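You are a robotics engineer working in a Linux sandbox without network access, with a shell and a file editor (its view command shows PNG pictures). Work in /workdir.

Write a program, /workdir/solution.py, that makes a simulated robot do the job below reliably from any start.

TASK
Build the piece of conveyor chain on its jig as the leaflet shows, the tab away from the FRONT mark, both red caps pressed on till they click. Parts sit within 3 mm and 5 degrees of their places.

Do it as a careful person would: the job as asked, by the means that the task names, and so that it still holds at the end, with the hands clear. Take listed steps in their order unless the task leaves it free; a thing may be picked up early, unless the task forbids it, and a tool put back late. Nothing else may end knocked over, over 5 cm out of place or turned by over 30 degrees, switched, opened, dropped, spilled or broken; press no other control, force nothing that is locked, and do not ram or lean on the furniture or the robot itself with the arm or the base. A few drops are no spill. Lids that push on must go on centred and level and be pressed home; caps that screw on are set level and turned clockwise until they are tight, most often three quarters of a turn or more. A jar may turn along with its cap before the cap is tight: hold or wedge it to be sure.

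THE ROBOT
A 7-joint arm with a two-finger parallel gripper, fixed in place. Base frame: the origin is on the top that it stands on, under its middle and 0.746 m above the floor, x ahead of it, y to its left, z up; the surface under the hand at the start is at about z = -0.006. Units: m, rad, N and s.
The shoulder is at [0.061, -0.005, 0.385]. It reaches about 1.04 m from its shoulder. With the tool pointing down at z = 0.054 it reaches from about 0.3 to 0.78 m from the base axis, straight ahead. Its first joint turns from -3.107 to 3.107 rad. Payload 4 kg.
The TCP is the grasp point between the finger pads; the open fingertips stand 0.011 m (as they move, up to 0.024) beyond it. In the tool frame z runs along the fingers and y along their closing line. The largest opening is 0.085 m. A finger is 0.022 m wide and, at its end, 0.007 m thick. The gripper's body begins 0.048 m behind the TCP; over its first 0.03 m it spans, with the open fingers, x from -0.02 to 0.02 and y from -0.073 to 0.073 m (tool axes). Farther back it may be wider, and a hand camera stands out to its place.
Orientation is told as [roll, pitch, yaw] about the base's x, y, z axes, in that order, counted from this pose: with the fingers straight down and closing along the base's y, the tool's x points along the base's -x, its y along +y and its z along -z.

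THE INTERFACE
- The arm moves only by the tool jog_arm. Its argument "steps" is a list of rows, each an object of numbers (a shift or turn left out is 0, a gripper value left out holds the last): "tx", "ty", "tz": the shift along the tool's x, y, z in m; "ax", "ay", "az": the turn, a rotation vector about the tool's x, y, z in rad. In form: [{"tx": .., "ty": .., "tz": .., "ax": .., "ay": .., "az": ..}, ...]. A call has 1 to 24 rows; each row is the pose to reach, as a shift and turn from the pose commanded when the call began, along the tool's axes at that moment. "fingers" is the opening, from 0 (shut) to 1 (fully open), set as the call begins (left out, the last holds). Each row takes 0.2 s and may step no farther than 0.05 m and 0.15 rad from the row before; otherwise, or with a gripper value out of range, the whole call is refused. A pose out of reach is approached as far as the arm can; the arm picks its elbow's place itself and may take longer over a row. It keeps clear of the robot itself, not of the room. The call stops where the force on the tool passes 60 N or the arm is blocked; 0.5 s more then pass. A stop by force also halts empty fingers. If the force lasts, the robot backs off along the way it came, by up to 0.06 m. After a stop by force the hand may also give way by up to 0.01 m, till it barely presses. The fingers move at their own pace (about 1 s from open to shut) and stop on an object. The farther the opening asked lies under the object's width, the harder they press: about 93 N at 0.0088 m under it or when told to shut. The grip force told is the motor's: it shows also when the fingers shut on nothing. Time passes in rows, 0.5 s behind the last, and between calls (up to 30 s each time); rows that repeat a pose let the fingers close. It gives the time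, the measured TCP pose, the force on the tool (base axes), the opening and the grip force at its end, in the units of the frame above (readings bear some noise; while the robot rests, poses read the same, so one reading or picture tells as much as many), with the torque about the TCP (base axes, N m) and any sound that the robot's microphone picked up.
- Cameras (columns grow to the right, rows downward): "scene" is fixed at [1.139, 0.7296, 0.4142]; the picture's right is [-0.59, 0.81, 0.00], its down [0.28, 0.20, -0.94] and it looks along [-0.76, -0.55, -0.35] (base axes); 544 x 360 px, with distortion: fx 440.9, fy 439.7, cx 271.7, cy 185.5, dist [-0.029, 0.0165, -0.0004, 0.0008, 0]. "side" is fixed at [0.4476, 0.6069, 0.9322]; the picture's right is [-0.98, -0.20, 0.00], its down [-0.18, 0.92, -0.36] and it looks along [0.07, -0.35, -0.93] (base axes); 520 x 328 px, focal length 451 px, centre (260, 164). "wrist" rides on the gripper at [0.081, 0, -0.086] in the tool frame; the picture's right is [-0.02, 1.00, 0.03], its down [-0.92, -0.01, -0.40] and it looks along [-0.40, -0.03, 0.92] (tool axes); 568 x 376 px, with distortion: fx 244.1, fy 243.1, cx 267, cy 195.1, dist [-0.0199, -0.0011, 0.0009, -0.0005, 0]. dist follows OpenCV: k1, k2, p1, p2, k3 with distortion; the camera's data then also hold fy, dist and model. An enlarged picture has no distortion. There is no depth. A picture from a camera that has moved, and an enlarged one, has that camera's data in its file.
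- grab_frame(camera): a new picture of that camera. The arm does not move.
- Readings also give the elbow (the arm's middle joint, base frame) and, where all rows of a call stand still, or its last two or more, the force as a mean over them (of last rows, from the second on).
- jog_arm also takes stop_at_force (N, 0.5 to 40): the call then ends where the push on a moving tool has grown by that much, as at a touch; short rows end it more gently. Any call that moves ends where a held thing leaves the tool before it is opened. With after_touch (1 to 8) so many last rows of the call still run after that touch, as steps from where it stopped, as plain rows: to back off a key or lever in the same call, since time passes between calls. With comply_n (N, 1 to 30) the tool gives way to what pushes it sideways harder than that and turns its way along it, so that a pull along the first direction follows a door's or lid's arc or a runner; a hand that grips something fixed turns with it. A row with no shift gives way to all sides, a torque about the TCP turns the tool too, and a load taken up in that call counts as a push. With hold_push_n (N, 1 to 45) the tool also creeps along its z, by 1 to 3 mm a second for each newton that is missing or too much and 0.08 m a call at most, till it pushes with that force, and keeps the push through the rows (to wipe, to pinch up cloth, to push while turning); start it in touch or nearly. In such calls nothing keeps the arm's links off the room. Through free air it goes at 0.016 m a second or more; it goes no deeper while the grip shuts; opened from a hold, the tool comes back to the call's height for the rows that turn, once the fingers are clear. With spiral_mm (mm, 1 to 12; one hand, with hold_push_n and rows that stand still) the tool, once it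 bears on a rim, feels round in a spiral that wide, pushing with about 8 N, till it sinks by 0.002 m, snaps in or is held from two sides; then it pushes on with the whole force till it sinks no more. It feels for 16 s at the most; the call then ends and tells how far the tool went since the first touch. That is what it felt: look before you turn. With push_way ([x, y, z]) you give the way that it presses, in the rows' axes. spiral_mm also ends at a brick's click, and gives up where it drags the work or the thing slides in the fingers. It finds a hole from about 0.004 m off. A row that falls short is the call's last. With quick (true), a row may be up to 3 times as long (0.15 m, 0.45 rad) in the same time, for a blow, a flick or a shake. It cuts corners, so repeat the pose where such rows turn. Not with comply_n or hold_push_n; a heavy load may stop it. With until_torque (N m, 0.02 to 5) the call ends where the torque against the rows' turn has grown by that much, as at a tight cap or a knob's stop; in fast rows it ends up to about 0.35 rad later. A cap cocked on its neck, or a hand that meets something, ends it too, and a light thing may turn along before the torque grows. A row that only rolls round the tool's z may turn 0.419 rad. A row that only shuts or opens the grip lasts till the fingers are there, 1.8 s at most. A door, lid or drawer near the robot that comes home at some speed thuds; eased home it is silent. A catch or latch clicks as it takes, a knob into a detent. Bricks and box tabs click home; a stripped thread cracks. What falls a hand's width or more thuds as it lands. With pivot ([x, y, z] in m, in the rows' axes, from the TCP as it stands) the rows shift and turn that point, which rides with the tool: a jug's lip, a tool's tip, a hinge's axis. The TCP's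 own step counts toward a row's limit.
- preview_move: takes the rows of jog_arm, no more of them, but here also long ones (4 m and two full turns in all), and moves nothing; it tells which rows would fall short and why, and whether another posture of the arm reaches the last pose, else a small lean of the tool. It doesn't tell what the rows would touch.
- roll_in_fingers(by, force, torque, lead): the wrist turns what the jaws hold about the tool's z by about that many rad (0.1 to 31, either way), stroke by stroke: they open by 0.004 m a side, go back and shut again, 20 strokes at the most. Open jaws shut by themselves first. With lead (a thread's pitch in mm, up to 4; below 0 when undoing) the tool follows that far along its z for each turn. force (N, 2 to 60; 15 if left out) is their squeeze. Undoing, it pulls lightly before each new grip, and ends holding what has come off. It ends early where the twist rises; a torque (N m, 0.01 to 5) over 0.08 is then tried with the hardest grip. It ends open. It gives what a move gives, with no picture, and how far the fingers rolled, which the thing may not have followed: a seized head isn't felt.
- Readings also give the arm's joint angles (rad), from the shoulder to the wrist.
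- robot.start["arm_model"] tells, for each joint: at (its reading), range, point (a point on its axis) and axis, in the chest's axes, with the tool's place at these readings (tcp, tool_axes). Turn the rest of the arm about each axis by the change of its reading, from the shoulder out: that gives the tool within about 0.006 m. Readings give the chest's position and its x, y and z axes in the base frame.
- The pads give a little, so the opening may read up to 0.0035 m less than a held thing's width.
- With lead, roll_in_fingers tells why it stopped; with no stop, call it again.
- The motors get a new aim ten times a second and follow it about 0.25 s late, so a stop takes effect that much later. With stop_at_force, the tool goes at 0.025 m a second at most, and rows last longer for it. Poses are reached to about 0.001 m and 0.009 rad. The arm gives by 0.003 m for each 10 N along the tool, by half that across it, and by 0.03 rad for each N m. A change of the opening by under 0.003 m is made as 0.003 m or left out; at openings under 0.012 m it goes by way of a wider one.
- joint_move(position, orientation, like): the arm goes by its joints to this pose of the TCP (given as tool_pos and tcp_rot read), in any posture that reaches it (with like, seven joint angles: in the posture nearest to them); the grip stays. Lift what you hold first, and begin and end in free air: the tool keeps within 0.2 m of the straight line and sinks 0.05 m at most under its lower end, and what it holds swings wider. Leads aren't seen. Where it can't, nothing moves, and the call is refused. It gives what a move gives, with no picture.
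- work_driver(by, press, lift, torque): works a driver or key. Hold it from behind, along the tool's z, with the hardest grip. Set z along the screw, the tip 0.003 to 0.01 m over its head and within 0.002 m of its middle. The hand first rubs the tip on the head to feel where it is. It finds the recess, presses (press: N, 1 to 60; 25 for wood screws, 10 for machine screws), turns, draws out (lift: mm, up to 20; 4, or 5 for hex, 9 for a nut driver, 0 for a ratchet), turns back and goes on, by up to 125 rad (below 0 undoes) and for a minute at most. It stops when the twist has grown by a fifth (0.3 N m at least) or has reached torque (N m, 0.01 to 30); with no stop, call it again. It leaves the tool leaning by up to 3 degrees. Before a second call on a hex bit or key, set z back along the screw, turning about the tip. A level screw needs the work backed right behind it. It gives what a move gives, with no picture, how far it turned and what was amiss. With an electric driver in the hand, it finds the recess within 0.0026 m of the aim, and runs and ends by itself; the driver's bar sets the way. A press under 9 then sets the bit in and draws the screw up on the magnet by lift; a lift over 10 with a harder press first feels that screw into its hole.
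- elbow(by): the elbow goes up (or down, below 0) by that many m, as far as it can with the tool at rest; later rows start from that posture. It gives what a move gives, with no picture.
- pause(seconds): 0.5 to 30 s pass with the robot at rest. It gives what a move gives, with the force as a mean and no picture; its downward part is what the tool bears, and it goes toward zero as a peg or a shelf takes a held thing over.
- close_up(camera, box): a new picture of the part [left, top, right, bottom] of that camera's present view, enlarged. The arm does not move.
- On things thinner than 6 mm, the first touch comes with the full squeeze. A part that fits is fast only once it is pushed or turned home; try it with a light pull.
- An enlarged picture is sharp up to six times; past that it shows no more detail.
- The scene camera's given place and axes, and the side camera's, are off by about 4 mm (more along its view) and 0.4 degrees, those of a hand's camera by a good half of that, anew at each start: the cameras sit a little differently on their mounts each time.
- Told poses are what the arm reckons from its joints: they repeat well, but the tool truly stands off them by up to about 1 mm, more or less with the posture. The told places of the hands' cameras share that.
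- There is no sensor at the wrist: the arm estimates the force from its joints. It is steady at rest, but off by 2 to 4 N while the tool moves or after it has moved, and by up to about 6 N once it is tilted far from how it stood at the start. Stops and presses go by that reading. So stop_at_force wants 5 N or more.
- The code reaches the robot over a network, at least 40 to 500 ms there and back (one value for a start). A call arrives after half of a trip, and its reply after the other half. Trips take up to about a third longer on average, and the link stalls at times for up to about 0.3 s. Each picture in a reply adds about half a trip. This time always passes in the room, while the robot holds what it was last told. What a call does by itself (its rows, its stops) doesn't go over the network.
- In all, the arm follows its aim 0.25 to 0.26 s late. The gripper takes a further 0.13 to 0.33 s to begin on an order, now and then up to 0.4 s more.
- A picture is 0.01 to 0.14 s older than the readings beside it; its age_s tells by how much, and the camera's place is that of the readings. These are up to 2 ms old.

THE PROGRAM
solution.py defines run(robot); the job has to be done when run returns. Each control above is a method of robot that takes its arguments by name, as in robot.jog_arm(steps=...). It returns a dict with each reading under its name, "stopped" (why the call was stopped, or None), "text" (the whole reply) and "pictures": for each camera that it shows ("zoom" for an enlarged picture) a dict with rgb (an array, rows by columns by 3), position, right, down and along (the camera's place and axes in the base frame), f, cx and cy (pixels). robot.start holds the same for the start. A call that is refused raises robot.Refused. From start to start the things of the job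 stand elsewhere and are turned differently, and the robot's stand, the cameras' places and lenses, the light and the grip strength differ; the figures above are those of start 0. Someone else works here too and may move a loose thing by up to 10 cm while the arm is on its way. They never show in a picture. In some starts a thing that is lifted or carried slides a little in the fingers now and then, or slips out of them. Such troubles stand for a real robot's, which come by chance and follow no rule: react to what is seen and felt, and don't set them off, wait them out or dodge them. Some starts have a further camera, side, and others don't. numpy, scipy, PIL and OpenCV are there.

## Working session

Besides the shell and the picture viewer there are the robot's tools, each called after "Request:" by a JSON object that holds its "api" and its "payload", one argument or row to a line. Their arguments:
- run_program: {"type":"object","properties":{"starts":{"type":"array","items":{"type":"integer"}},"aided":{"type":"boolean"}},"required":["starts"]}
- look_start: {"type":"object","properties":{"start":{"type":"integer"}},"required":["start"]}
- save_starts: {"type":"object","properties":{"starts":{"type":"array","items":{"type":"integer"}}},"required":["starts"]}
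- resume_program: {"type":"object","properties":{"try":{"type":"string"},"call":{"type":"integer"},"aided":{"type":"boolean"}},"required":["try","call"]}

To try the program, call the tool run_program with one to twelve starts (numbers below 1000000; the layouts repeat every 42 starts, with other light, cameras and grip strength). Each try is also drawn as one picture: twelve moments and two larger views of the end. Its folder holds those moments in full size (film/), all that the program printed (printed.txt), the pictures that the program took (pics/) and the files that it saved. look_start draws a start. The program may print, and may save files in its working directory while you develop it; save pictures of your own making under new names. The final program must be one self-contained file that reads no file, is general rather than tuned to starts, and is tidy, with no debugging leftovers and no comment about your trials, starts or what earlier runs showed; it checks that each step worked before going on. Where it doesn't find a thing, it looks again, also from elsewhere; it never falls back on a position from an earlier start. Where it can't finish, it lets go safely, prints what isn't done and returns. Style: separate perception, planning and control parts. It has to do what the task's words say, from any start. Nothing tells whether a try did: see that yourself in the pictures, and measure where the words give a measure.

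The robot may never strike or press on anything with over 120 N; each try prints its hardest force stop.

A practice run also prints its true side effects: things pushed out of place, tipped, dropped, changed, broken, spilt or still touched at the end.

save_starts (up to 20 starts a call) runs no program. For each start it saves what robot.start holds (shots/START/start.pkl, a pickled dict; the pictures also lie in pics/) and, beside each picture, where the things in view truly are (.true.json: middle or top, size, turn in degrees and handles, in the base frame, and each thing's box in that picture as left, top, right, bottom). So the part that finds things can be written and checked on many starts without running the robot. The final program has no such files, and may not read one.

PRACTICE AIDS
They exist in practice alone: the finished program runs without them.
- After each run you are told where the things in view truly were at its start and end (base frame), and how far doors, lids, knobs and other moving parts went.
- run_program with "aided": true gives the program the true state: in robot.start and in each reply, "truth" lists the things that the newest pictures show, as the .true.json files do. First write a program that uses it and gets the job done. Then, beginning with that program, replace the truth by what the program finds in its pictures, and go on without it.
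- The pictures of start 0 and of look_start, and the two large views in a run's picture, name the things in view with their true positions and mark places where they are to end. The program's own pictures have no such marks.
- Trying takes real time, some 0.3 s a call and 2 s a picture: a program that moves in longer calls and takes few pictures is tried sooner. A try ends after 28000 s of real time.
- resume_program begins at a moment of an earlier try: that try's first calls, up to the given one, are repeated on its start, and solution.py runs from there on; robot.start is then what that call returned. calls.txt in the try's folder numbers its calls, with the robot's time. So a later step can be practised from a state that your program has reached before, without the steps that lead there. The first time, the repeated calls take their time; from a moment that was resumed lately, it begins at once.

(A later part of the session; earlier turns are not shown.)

```bash
cd /workdir && ls -la . src dev && cat build.sh && cat src/10_geom.py src/20_shapes.py src/25_kinds.py
```

```text
.:
total 84
drwxr-xr-x  8 agent agent  4096 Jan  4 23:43 .
drwxr-xr-x 22 root  root   4096 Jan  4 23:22 ..
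-rwxr-xr-x  1 agent agent   178 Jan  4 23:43 build.sh
drwxr-xr-x  2 agent agent  4096 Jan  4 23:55 dev
drwxr-xr-x  2 agent agent  4096 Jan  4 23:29 pics
drwxr-xr-x 24 agent agent  4096 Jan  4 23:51 runs
drwxr-xr-x 42 agent agent  4096 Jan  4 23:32 shots
-rw-r--r--  1 agent agent 45338 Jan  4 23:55 solution.py
drwxr-xr-x  2 agent agent  4096 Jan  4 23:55 src
drwxr-xr-x  3 agent agent  4096 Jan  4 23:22 start0

dev:
total 124
drwxr-xr-x 2 agent agent  4096 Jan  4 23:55 .
drwxr-xr-x 8 agent agent  4096 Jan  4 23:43 ..
-rw-r--r-- 1 agent agent  2690 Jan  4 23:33 base.py
-rw-r--r-- 1 agent agent  2227 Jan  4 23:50 collect.py
-rw-r--r-- 1 agent agent   904 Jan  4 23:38 d1.py
-rw-r--r-- 1 agent agent  1003 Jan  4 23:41 d2.py
-rw-r--r-- 1 agent agent  5704 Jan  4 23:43 dims.py
-rw-r--r-- 1 agent agent  6262 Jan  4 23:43 geom_old.py
-rw-r--r-- 1 agent agent   978 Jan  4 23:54 ld.py
-rw-r--r-- 1 agent agent 45338 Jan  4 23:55 lib.py
-rw-r--r-- 1 agent agent   596 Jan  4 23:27 mont.py
-rw-r--r-- 1 agent agent  1181 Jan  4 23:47 servo.py
-rw-r--r-- 1 agent agent   909 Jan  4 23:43 t1.py
-rw-r--r-- 1 agent agent   244 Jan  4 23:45 t2.py
-rw-r--r-- 1 agent agent   824 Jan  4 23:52 t3.py
-rw-r--r-- 1 agent agent  1186 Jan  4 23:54 t4.py
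-rw-r--r-- 1 agent agent  1796 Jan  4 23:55 t5.py
-rw-r--r-- 1 agent agent   252 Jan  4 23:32 truth.py

src:
total 68
drwxr-xr-x 2 agent agent  4096 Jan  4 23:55 .
drwxr-xr-x 8 agent agent  4096 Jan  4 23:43 ..
-rw-r--r-- 1 agent agent  8663 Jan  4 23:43 10_geom.py
-rw-r--r-- 1 agent agent  2915 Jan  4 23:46 20_shapes.py
-rw-r--r-- 1 agent agent  2744 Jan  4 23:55 25_kinds.py
-rw-r--r-- 1 agent agent 10931 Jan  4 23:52 30_view.py
-rw-r--r-- 1 agent agent  2656 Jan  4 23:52 35_calib.py
-rw-r--r-- 1 agent agent  9282 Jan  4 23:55 40_parts.py
-rw-r--r-- 1 agent agent  2916 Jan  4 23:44 50_reach.py
-rw-r--r-- 1 agent agent  5231 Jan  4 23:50 70_arm.py
#!/bin/bash
# usage: build.sh [tail files]
cd /workdir; cat src/*.py > dev/lib.py; cat src/*.py "$@" > solution.py; python3 -c "import ast;ast.parse(open('solution.py').read())"
"""Builds a piece of conveyor chain on its jig.

The file has four parts: geometry and shapes, perception, planning, control.
Lengths are in metres, except in the shapes, which are drawn in millimetres.
Poses are 4 x 4 matrices in the base frame unless their name says otherwise.
"""
from dataclasses import dataclass, field
from functools import cached_property

import cv2
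import numpy as np
from scipy import ndimage
from scipy.optimize import least_squares
from scipy.spatial.transform import Rotation

# =============================================================================
# Geometry
# =============================================================================

MM = 0.001
DEG = np.pi / 180
TOOL_DOWN = np.diag([-1.0, 1.0, -1.0])
inv = np.linalg.inv
norm = np.linalg.norm


def make_pose(position=(0, 0, 0), axes=None):
    pose = np.eye(4)
    pose[:3, 3] = position
    if axes is not None:
        pose[:3, :3] = axes
    return pose


def turn(x=0.0, y=0.0, z=0.0):
    """The rotation matrix of a rotation vector."""
    return cv2.Rodrigues(np.array([x, y, z], float))[0]


def turn_vector(axes):
    return Rotation.from_matrix(axes).as_rotvec()


def level_pose(position, yaw=0.0):
    return make_pose(position, turn(z=yaw))


def shifted(pose, x=0.0, y=0.0, z=0.0):
    """The pose moved along the axes of the frame that it is given in."""
    return make_pose((x, y, z)) @ pose


def transform(pose, points):
    return np.asarray(points, float) @ pose[:3, :3].T + pose[:3, 3]


def wrap(angle):
    return (angle + np.pi) % (2 * np.pi) - np.pi


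def unit(vectors):
    return vectors / np.maximum(norm(vectors, axis=-1, keepdims=True), 1e-12)


def yaw_of(pose):
    return np.arctan2(pose[1, 0], pose[0, 0])


def tilt_of(pose):
    """The angle between the pose's z and the vertical."""
    return np.arccos(np.clip(pose[2, 2], -1, 1))


def grid(*axes):
    return np.stack(np.meshgrid(*axes, indexing="ij"), -1).reshape(-1, len(axes))


@dataclass
class Prism:
    """An upright prism on a rounded rectangle: a box, a link plate or a cylinder.

    The rectangle has the half sides a and b and is grown by r all round. `taper`
    takes that much off r at the top. `rims` names the edges that show in a picture:
    "b" the bottom rim, "t" the top rim, "s" the upright outlines.
    """
    z0: float
    z1: float
    r: float = 0.0
    a: float = 0.0
    b: float = 0.0
    x: float = 0.0
    y: float = 0.0
    taper: float = 0.0
    rims: str = "bts"
    colour: str = ""

    def distance(self, points):
        dx = np.abs(points[..., 0] - self.x) - self.a
        dy = np.abs(points[..., 1] - self.y) - self.b
        z = points[..., 2]
        side = np.hypot(np.maximum(dx, 0), np.maximum(dy, 0)) + np.minimum(np.maximum(dx, dy), 0) - self.r
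        if self.taper:
            side = side + self.taper * np.clip((z - self.z0) / (self.z1 - self.z0), 0, 1)
        end = np.maximum(self.z0 - z, z - self.z1)
        return np.hypot(np.maximum(side, 0), np.maximum(end, 0)) + np.minimum(np.maximum(side, end), 0)

    def rim(self, top):
        """Points on the top or bottom rim, and the rim's direction at each."""
        r, z = (self.r - self.taper, self.z1) if top else (self.r, self.z0)
        points, tangents = [], []
        corners = np.array([(1, 1), (-1, 1), (-1, -1), (1, -1), (1, 1)]) * (self.a, self.b)
        for k in range(4):
            angles = (k + _fractions(np.pi / 2 * r)) * np.pi / 2
            outward = np.c_[np.cos(angles), np.sin(angles)]
            points.append(corners[k] + r * outward)
            tangents.append(outward[:, ::-1] * (-1, 1))
            side = corners[k + 1] - corners[k]
            steps = _fractions(norm(side))[:, None]
            points.append(corners[k] + r * unit(side)[::-1] * (1, -1) + steps * side)
            tangents.append(np.tile(unit(side), (len(steps), 1)))
        points, tangents = np.vstack(points) + (self.x, self.y), np.vstack(tangents)
        return np.c_[points, np.full(len(points), z)], np.c_[tangents, np.zeros(len(points))]

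    def outline(self, eye):
        """Points on the upright outlines as seen from the eye, and their direction."""
        if self.r == 0:
            feet = grid((-self.a, self.a), (-self.b, self.b))
        else:
            dx, dy = eye[0] - self.x, eye[1] - self.y
            spread = np.arccos(min(self.r / max(np.hypot(dx, dy), 1e-6), 1))
            angles = np.arctan2(dy, dx) + np.array([-spread, spread])
            feet = self.r * np.c_[np.cos(angles), np.sin(angles)]
        heights = self.z0 + (self.z1 - self.z0) * _fractions(self.z1 - self.z0)
        points = np.array([(self.x + x, self.y + y, z) for x, y in feet for z in heights])
        return points, np.tile((0.0, 0.0, 1.0), (len(points), 1))

    def skin(self):
        """Points on the faces that are wide enough to show their colour."""
        points, tangents = self.rim(True)
        found = [np.zeros((0, 3))]
        if self.r - self.taper > 5:
            found.append(points[::2] + 3 * np.cross((0, 0, 1), tangents[::2]))
            found.append(found[-1] - (0, 0, self.z1 - self.z0))
        if self.z1 - self.z0 > 10:
            found += [points[::2] - (0, 0, share * (self.z1 - self.z0)) for share in (0.25, 0.75)]
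        return np.vstack(found)

    def hides(self, points, eye, margin):
        """Which of the points lie behind the prism (grown by the margin), seen from the eye?"""
        middle = np.array([self.x, self.y, (self.z0 + self.z1) / 2])
        half = np.array([self.a + self.r, self.b + self.r, (self.z1 - self.z0) / 2]) + margin
        rays = eye - points + 1e-9
        low, high = (middle - half - points) / rays, (middle + half - points) / rays
        enter = np.maximum(np.minimum(low, high).max(1), 0)
        leave = np.minimum(np.maximum(low, high).min(1), 1)
        hidden = leave > enter
        steps = np.linspace(enter[hidden], leave[hidden], 12, axis=1)[:, 1:-1, None]
        hidden[hidden] = (self.distance(points[hidden, None] + steps * rays[hidden, None]) < margin).any(1)
        return hidden


def _fractions(length):
    """Where to sample an edge of this length: long edges are sampled more thinly."""
    count = int(np.ceil(2.2 * np.sqrt(max(length, 0))))
    return (np.arange(count) + 0.5) / max(count, 1)


@dataclass
class Shape:
    """Solid prisms, with `marks` (holes and prints) that only add edges."""
    solids: list
    marks: list = field(default_factory=list)

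    def distance(self, points):
        return np.min([solid.distance(points) for solid in self.solids], axis=0)

    def hides(self, points, eye, margin=-0.05):
        return np.any([solid.hides(points, eye, margin) for solid in self.solids], axis=0)

    @cached_property
    def rims(self):
        found = [prism.rim(rim == "t") for prism in self.solids + self.marks for rim in prism.rims if rim != "s"]
        return np.vstack([f[0] for f in found]), np.vstack([f[1] for f in found])

    @cached_property
    def corners(self):
        """Points on every rim of every solid: their hull is the shape's."""
        return np.vstack([solid.rim(top)[0] for solid in self.solids for top in (False, True)])

    @cached_property
    def skin(self):
        found = [(solid.skin(), solid.colour) for solid in self.solids if solid.colour]
        return np.vstack([f[0] for f in found]), np.concatenate([[f[1]] * len(f[0]) for f in found])

    def visible_edges(self, eye):
        """Points on the edges that face the eye, and the edges' directions."""
        found = [self.rims] + [solid.outline(eye) for solid in self.solids if "s" in solid.rims]
        points, tangents = np.vstack([f[0] for f in found]), np.vstack([f[1] for f in found])
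        seen = ~self.hides(points, eye)
        return points[seen], tangents[seen]


@dataclass
class Body:
    """A shape at a pose. `scale` is its true size against the drawn one."""
    shape: Shape
    pose: np.ndarray
    scale: float = 1.0

    @property
    def position(self):
        return self.pose[:3, 3]

    @property
    def corners(self):
        return self.to_world(self.shape.corners)

    def at(self, pose):
        return Body(self.shape, pose, self.scale)

    def to_world(self, points):
        return transform(self.pose, np.asarray(points, float) * self.scale * MM)

    def to_drawing(self, points):
        return (points - self.position) @ self.pose[:3, :3] / (self.scale * MM)

    def distance(self, points):
        return self.shape.distance(self.to_drawing(points)) * self.scale * MM

    def hides(self, points, eye, margin):
        return self.shape.hides(self.to_drawing(points), self.to_drawing(eye), margin)


# =============================================================================
# Shapes (millimetres, for a pitch of 50)
# =============================================================================


def pair(x, *args, **kwargs):
    return [Prism(*args, x=side * x, **kwargs) for side in (-1, 1)]


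def rings(xs, heights, r, y=0.0):
    return [Prism(z, z, r, x=x, y=y, rims="t") for x in xs for z in heights]


def link_plate(r, colour):
    return Prism(0, 4, r, a=25, rims="bt", colour=colour)


PIN_LINK = Shape([link_plate(13, "yellow"), *pair(25, -3.8, 0, 6.8, rims=""),
                  *pair(25, 4, 45.1, 4.95, rims="bs"), *pair(25, 45.1, 48.1, 4.95, taper=1.45, rims="t")])
BUSH_LINK = Shape([link_plate(15, "black"), *pair(25, 4, 28.5, 7.97, colour="yellow"),
                   *pair(25, 28.5, 29.2, 7.97, taper=0.7, rims="")],
                  rings((-25, 25), (29.2,), 6.4))
ROLLER = Shape([Prism(0, 20.3, 16.47), Prism(20.3, 20.8, 16.47, taper=0.5, rims="t", colour="steel")],
               rings((0,), (0, 20.8), 9.52))
INNER_PLATE = Shape([link_plate(15, "black")], rings((-25, 25), (0, 4), 8.25))
TAB_PLATE = Shape([link_plate(13, "yellow"), Prism(0, 23.55, a=13.9, b=1.95, y=20.05),
                   Prism(0, 4.2, a=13.9, b=4, y=16, rims="")],
                  rings((-25, 25), (0, 4), 5.15))
CAP = Shape([Prism(0, 14.3, 8.52, colour="red"), Prism(14.3, 16.85, 8.52, taper=2.5, rims="t", colour="red")])

# The jig's origin is on the bench under its middle; the FRONT label is on its -y side.
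JIG_LABEL = Prism(12, 12, a=25.1, b=6.6, y=-29, rims="t")
JIG = Shape([Prism(0, 11.7, a=124.6, b=39.8, rims="t", colour="blue"), Prism(11.7, 25.8, a=42, b=10.5),
             *pair(75, 11.7, 30, 10.8), *pair(75, 30, 49.1, 4.85, rims="bs"),
             *pair(75, 49.1, 52.1, 4.85, taper=1.4, rims="t"),
             *pair(112, 11.7, 17, 5.5, y=27, rims=""), *pair(112, 11.7, 17, 5.5, y=-27, rims="")],
            [JIG_LABEL, *rings((-25, 25), (25.8,), 7.25),
             *rings((-112, 112), (13,), 7.7, y=27.1), *rings((-112, 112), (13,), 7.7, y=-27.1)])

REST_BOARD, REST_TOP = 7.4, 16.0
REST = Shape([Prism(0, REST_BOARD, a=49.5, b=93, colour="wood"), *pair(10.9, REST_BOARD, REST_TOP, a=3.8, b=86)])

FULL_OPENING = 0.085


def fingertip_depth(opening):
    """How far the fingertips stand beyond the TCP: they swing out as they close."""
    return np.sqrt(0.057 ** 2 - (opening / 2 - 0.005) ** 2) - 0.0324


def hand_shape(opening):
    """Fingers, linkage and palm in the tool frame."""
    inner, tip = opening / 2 / MM, fingertip_depth(opening) / MM
    solids = [Prism(-150, -48, r=20, b=22)]
    for side in (-1, 1):
        solids += [Prism(tip - 38, tip, a=11, b=3.75, y=side * (inner + 3.75)),
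                   Prism(tip - 38, tip - 12, a=7, b=3, y=side * (inner + 10.5)),
                   Prism(-95, tip - 38, a=19, b=15, y=side * (inner + 17))]
    return Shape(solids)


@dataclass
class Grip:
    """A way to pinch a part: the pads close across the line from `start` to `end` (mm).

    `closing` is the closing direction in the part's frame, or None where any direction
    across the line will do. `rank` is what the planner counts against this grip.
    """
    start: tuple
    end: tuple
    width: float
    closing: tuple = None
    rank: float = 0.0


@dataclass(eq=False)
class Kind:
    """A sort of part. It looks the same after a turn by `period` about its z (0: any turn).

    `lies` are the rolls about its x, in degrees, at which it can rest on a flat top.
    """
    name: str
    shape: Shape
    colour: str
    period: float
    lies: tuple
    grips: list
    two_sided: bool = False


ALONG, ACROSS = (1, 0, 0), (0, 1, 0)
PIN_LINKS = Kind("pin link", PIN_LINK, "yellow", np.pi, (0, 31.5, 100.1, 180),
                 [Grip((0, 0, 16), (0, 0, 44), 59.9, ALONG),
                  *[Grip((x, 0, 16), (x, 0, 44), 9.9, rank=0.6) for x in (-25, 25)],
                  Grip((-11, 0, 2), (11, 0, 2), 26, ACROSS, rank=0.3)])
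BUSH_LINKS = Kind("bush link", BUSH_LINK, "black", np.pi, (0, 106, 180),
                  [Grip((0, 0, 7), (0, 0, 28), 66, ALONG),
                   *[Grip((x, 0, 7), (x, 0, 28), 16, rank=0.6) for x in (-25, 25)],
                   Grip((-11, 0, 2), (11, 0, 2), 30, ACROSS, rank=0.8)])
ROLLERS = Kind("roller", ROLLER, "steel", 0, (0, 90), [Grip((0, 0, 3), (0, 0, 18), 33)], two_sided=True)
INNER_PLATES = Kind("inner plate", INNER_PLATE, "black", np.pi, (0,),
                    [Grip((x - 11, 0, 2), (x + 11, 0, 2), 30, ACROSS, rank=abs(x) / 25) for x in (0, -7, 7, -14, 14)],
                    two_sided=True)
TAB_PLATES = Kind("tab plate", TAB_PLATE, "yellow", 2 * np.pi, (0, -90, 147.8),
                  [Grip((0, 20.05, 6), (0, 20.05, 23), 3.9, ACROSS),
                   Grip((0, 20.05, 6), (0, 20.05, 23), 27.8, ALONG, rank=0.4),
                   *[Grip((x - 2, 0, 2), (x + 2, 0, 2), 26, ACROSS, rank=2.0) for x in (-25, 25)]])
CAPS = Kind("cap", CAP, "red", 0, (0, 90, 180), [Grip((0, 0, 2), (0, 0, 14), 17)])
KINDS = (PIN_LINKS, BUSH_LINKS, ROLLERS, INNER_PLATES, TAB_PLATES, CAPS)


@dataclass(eq=False)
class Seat:
    """A part's place in the jig's drawing. Its underside first meets what it goes on at `entry`."""
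    kind: Kind
    x: float
    z: float
    entry: float


# The leaflet's steps 2 to 7.
SEATS = [Seat(PIN_LINKS, 0, 25.8, 29.6),
         *[Seat(BUSH_LINKS, x, 29.9, 73.9) for x in (-50, 50)],
         *[Seat(ROLLERS, x, 33.9, 59.1) for x in (-75, -25, 25, 75)],
         *[Seat(INNER_PLATES, x, 54.8, 59.1) for x in (-50, 50)],
         Seat(TAB_PLATES, 0, 59.1, 73.9),
         *[Seat(CAPS, x, 63.1, 73.9) for x in (-25, 25)]]
```

```bash
cd /workdir && cat src/30_view.py src/35_calib.py
```

```text
# =============================================================================
# Perception: pictures and edge fitting
# =============================================================================


def camera_pose(picture):
    axes = np.c_[picture["right"], picture["down"], picture["along"]]
    return make_pose(picture["position"], Rotation.from_matrix(axes).as_matrix())


class View:
    """A picture with its camera. `hand` is the gripper as it stood then."""

    def __init__(self, picture, pose=None, hand=None):
        self.rgb = picture["rgb"]
        self.pose = camera_pose(picture) if pose is None else pose
        self.hand = hand
        self.focal = np.array([picture["f"], picture.get("fy", picture["f"])])
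        self.centre = np.array([picture["cx"], picture["cy"]]) - 0.5
        self.size = np.array(self.rgb.shape[1::-1])
        self.reductions = {}

    @property
    def eye(self):
        return self.pose[:3, 3]

    @cached_property
    def tones(self):
        """Smoothed log intensities, in which light and colour cast are mere offsets."""
        return cv2.GaussianBlur(np.log(self.rgb.astype(np.float32) + 20), (0, 0), 0.9)

    @cached_property
    def gradients(self):
        return cv2.Sobel(self.tones, -1, 1, 0) / 8, cv2.Sobel(self.tones, -1, 0, 1) / 8

    def reduced(self, factor):
        """The same view with pixels about that many times as wide."""
        factor = int(round(factor))
        if factor <= 1:
            return self
        if factor not in self.reductions:
            width, height = self.size // factor
            rgb = cv2.resize(self.rgb[:height * factor, :width * factor], (width, height), interpolation=cv2.INTER_AREA)
            (f, fy), (cx, cy) = self.focal / factor, (self.centre + 0.5) / factor
            self.reductions[factor] = View(dict(rgb=rgb, f=f, fy=fy, cx=cx, cy=cy), self.pose, self.hand)
        return self.reductions[factor]

    def project(self, points, pose=None):
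        pose = self.pose if pose is None else pose
        local = (points - pose[:3, 3]) @ pose[:3, :3]
        return local[..., :2] / np.maximum(local[..., 2:], 1e-3) * self.focal + self.centre

    def on_plane(self, pixels, height):
        """Where the pixels' rays meet a level plane."""
        flat = (np.atleast_2d(pixels) - self.centre) / self.focal
        rays = np.c_[flat, np.ones(len(flat))] @ self.pose[:3, :3].T
        return self.eye + rays * (height - self.eye[2]) / np.minimum(rays[:, 2:], -1e-3)

    def pixel_size(self, point):
        """The width of a pixel at the point's distance."""
        return max((point - self.eye) @ self.pose[:3, 2], 0.02) / self.focal[0]

    def sees(self, points, covers=()):
        """Which points are in the frame and behind neither the hand nor one of the covers?"""
        pixels = self.project(points)
        seen = np.all((pixels > 3) & (pixels < self.size - 4), axis=1)
        for body, margin in [(self.hand, 0.8)] * (self.hand is not None) + [(cover, 0.1) for cover in covers]:
            seen[seen] = ~body.hides(points[seen], self.eye, margin)
        return seen

    def edge_normals(self, points, tangents):
        pixels = self.project(points)
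        along = unit(self.project(points + 1e-4 * tangents) - pixels)
        return pixels, along[:, ::-1] * (1, -1)

    def contrast(self, pixels, normals):
        """The change of colour across each edge point (rows) at each of its trial places (columns)."""
        across_x, across_y = (sample(image, pixels) for image in self.gradients)
        normals = normals.astype(np.float32)
        return across_x * normals[:, 0, None, None] + across_y * normals[:, 1, None, None]


def sample(image, pixels):
    return cv2.remap(image, pixels.astype(np.float32), None, cv2.INTER_LINEAR)


@dataclass
class Sighting:
    """Edge points of a drawing, and where one picture shows them."""
    view: View
    points: np.ndarray
    pixels: np.ndarray
    normals: np.ndarray

    def errors(self, body, camera=None):
        return ((self.view.project(body.to_world(self.points), camera) - self.pixels) * self.normals).sum(1)


EDGE_FAINT, EDGE_STRONG = 0.025, 0.12


def expected_edges(view, body, covers=()):
    """The body's edge points (in its drawing) that the view should show, with their directions."""
    points, tangents = body.shape.visible_edges(body.to_drawing(view.eye))
    seen = view.sees(body.to_world(points), covers)
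    return points[seen], tangents[seen]


def match_edges(view, body, edges, reach):
    """Looks across each expected edge, as far as the reach, for the picture's own edge."""
    points, tangents = edges
    pixels, normals = view.edge_normals(body.to_world(points), tangents @ body.pose[:3, :3].T)
    if not len(points):
        return Sighting(view, points, pixels, normals)
    span = max(2, int(np.ceil(reach / view.pixel_size(body.position))))
    steps = np.arange(-span - 1, span + 2)
    line = pixels[:, None] + normals[:, None] * steps[None, :, None]
    beside = 1.5 * normals[:, None, ::-1] * (1, -1)
    strength = norm(sum(view.contrast(line + k * beside, normals) for k in (-1, 0, 1)), axis=2) / 3
    before, here, after = strength[:, :-2], strength[:, 1:-1], strength[:, 2:]
    merit = np.sqrt(np.minimum(here, EDGE_STRONG)) * np.exp(-(steps[1:-1] / span) ** 2)
    merit[(here <= before) | (here < after) | (here < EDGE_FAINT)] = 0
    best = np.arange(len(points)), merit.argmax(1)
    bend = np.minimum(before[best] - 2 * here[best] + after[best], -1e-9)
    offset = steps[1:-1][best[1]] + 0.5 * (before[best] - after[best]) / bend
    found = merit[best] > 0
    return Sighting(view, points[found], (pixels + normals * offset[:, None])[found], normals[found])


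def softened(errors, width):
    """Residuals whose squares give a Cauchy loss."""
    return np.sign(errors) * width * np.sqrt(np.log1p((errors / width) ** 2))


def freedom(x=0.0, y=0.0, z=0.0, roll=0.0, pitch=0.0, yaw=0.0, scale=0.0):
    """How far a fit may stray from its guess: millimetres, degrees and percent."""
    return np.array([x * MM, y * MM, z * MM, roll * DEG, pitch * DEG, yaw * DEG, scale / 100])


def varied(body, change, frame):
    """The body shifted and turned along the frame's axes, about its origin, and rescaled."""
    motion = frame @ make_pose(change[:3], turn(*change[3:6])) @ inv(frame)
    return Body(body.shape, motion @ body.pose, body.scale * (1 + change[6]))


def fit_edges(views, guess, spread, reaches, covers=(), frame=None):
    """Moves the guess till its edges lie on the pictures'. The reaches (mm) narrow step by step."""
    frame = make_pose(guess.position) if frame is None else frame
    basis = np.diag(spread)[:, spread > 0]
    state, body = np.zeros(basis.shape[1]), guess
    for reach in reaches:
        sightings = [match_edges(view, body, expected_edges(view, body, covers), reach * MM) for view in views]
        widths = [max(0.7, 0.3 * reach * MM / view.pixel_size(body.position)) for view in views]

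        def residuals(trial):
            moved = varied(guess, basis @ trial, frame)
            return np.concatenate([3 * trial] + [softened(s.errors(moved), w) / w for s, w in zip(sightings, widths)])

        state = least_squares(residuals, state, method="lm", max_nfev=6 * (len(state) + 1)).x
        body = varied(guess, basis @ state, frame)
    return body


def edge_support(view, body, covers=()):
    """The share of the expected edges that the picture shows just there."""
    edges = expected_edges(view, body, covers)
    tolerance = max(1.0, 0.25 * MM / view.pixel_size(body.position))
    errors = match_edges(view, body, edges, 0.4 * MM).errors(body)
    return np.sum(np.abs(errors) < tolerance) / max(len(edges[0]), 25)


def plan_view(view, centre, half, cell):
    """The picture laid flat on the level plane through the centre: points, tones and what is seen."""
    steps = np.arange(-half, half, cell)
    points = grid(steps, steps, [0.0]) + centre
    shape = len(steps), len(steps)
    tones = sample(view.tones, view.project(points).reshape(*shape, 2))
    return points.reshape(*shape, 3), tones, view.sees(points).reshape(shape)


def greenness(tones):
    return tones[..., 1] - (tones[..., 0] + tones[..., 2]) / 2


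def bench_mask(tones, seen):
    """The green top, as the greener of the two main populations of a plan view."""
    green = greenness(tones)
    level = np.percentile(green[seen], 88)
    return seen & (green > level - np.clip((level - np.percentile(green[seen], 10)) / 2, 0.04, 0.12))


def guess_work_centre(view):
    """The middle of the small things that stand on the green top within reach, or None."""
    points, tones, seen = plan_view(view, (0.0, 0.0, 0.0), 1.0, 0.004)
    distance = norm(points, axis=2)
    top = ndimage.binary_opening(bench_mask(tones, seen & (distance > 0.25) & (distance < 1.0)))
    labels, count = ndimage.label(ndimage.binary_fill_holes(top) & ~top)
    sizes = np.bincount(labels.ravel())
    spots = [points[labels == k].mean(0) for k in range(1, count + 1) if 40 < sizes[k] < 2500]
    return np.median(spots, axis=0) if spots else None


def find_jig(view, centre):
    """The jig in a wide picture: a blue-grey bar amid green that the drawing fits. Or None."""
    cell = 0.005
    points, tones, seen = plan_view(view, (*centre[:2], 0.007), 0.55, cell)
    if seen.sum() < 2000:
        return None
    top = bench_mask(tones, seen)
    blueness = tones[..., 2] - tones[..., 1]
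    blue = seen & ~top & (blueness > np.median(blueness[top]) + 0.1)
    offsets = grid(*[np.arange(-34, 35) * cell / MM] * 2, [5.0])
    candidates = []
    for yaw in np.arange(0, np.pi, 5 * DEG):
        gap = Prism(-999, 999, a=125, b=40).distance(offsets @ turn(z=yaw)).reshape(69, 69)
        inside, around = gap < 0, (gap > 0) & (gap < 30)
        score = (cv2.filter2D(blue.astype(np.float32), -1, inside / inside.sum())
                 * cv2.filter2D(top.astype(np.float32), -1, around / around.sum()))
        where = np.unravel_index(score.argmax(), score.shape)
        candidates.append((score[where], yaw, points[where] - (0, 0, 0.012)))
    fits = []
    for _, yaw, position in sorted(candidates, key=lambda c: -c[0])[:3]:
        guess = facing_label(view, Body(JIG, level_pose(position, yaw), 1.02))
        fits.append(fit_edges([view], guess, freedom(20, 20, yaw=8, scale=6), (10, 8, 6, 4, 3, 2)))
    best = max(fits, key=lambda jig: edge_support(view, jig))
    return best if edge_support(view, best) > 0.5 and max(c[0] for c in candidates) > 0.3 else None


def facing_label(view, jig):
    """The jig, turned end for end if the bright FRONT label is on its other side."""
    patch = grid(np.linspace(-22, 22, 12), np.linspace(-5, 5, 5) + JIG_LABEL.y, [JIG_LABEL.z1])
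    ways = [jig, jig.at(jig.pose @ level_pose((0, 0, 0), np.pi))]
    return max(ways, key=lambda way: sample(view.tones, view.project(way.to_world(patch))[None])[..., 0].mean())


def slide_search(view, body, radius, step, covers=()):
    """Level shifts of the body within the radius, and how much edge the picture has under each."""
    points, tangents = expected_edges(view, body, covers)
    steps = np.arange(-round(radius / step), round(radius / step) + 1) * step
    shifts = grid(steps, steps, [0.0])
    if len(points) < 12:
        return shifts, np.zeros(len(shifts))
    thin = slice(None, None, 1 + len(points) // 120)
    world = body.to_world(points[thin])
    _, normals = view.edge_normals(world, tangents[thin] @ body.pose[:3, :3].T)
    coarse = view.reduced(step / view.pixel_size(body.position) / 1.5)
    strength = norm(coarse.contrast(coarse.project(world[:, None] + shifts), normals), axis=2)
    return shifts, np.sqrt(np.minimum(strength / EDGE_STRONG, 1)).mean(0)


def calibrate(views, mount, jig):
    """Fits the camera's mount and the jig's pose and size to pictures taken from several sides.

    The mount's height along the tool stays as told, because upright views can't show it.
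    Returns the mount, the jig and the edge support of the worst picture.
    """
    sightings = []
    for view in views:
        shifts, scores = slide_search(view, jig, 0.014, 0.002)
        alone = fit_edges([view], jig.at(shifted(jig.pose, *shifts[scores.argmax()])),
                          freedom(10, 10, 10, yaw=4, scale=2), (5, 4, 3, 2, 1))
        sightings.append(match_edges(view, alone, expected_edges(view, alone), MM))
    mount_spread, jig_spread = freedom(3, 3, 0, 0.3, 0.3, 0.3)[:6], freedom(30, 30, 30, yaw=10, scale=10)
    arm_spread = 0.25 * MM

    def unpack(state):
        change = state[:6] * mount_spread
        fitted = mount @ make_pose(change[:3] @ mount[:3, :3], turn(*change[3:]))
        cameras = [shifted(view.hand.pose @ fitted, *slack * arm_spread)
                   for view, slack in zip(views, state[13:].reshape(-1, 3))]
        return fitted, varied(jig, state[6:13] * jig_spread, make_pose(jig.position)), cameras

    def residuals(state):
        _, body, cameras = unpack(state)
        return np.concatenate([2 * state] + [softened(s.errors(body, c), 0.7) / 0.7 for s, c in zip(sightings, cameras)])

    solution = np.zeros(13 + 3 * len(views))
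    for _ in range(3):
        solution = least_squares(residuals, solution, method="lm").x
        found_mount, found_jig, poses = unpack(solution)
        for view, pose in zip(views, poses):
            view.pose = pose
        sightings = [match_edges(view, found_jig, expected_edges(view, found_jig), MM) for view in views]
    return found_mount, found_jig, min(edge_support(view, found_jig) for view in views)
```

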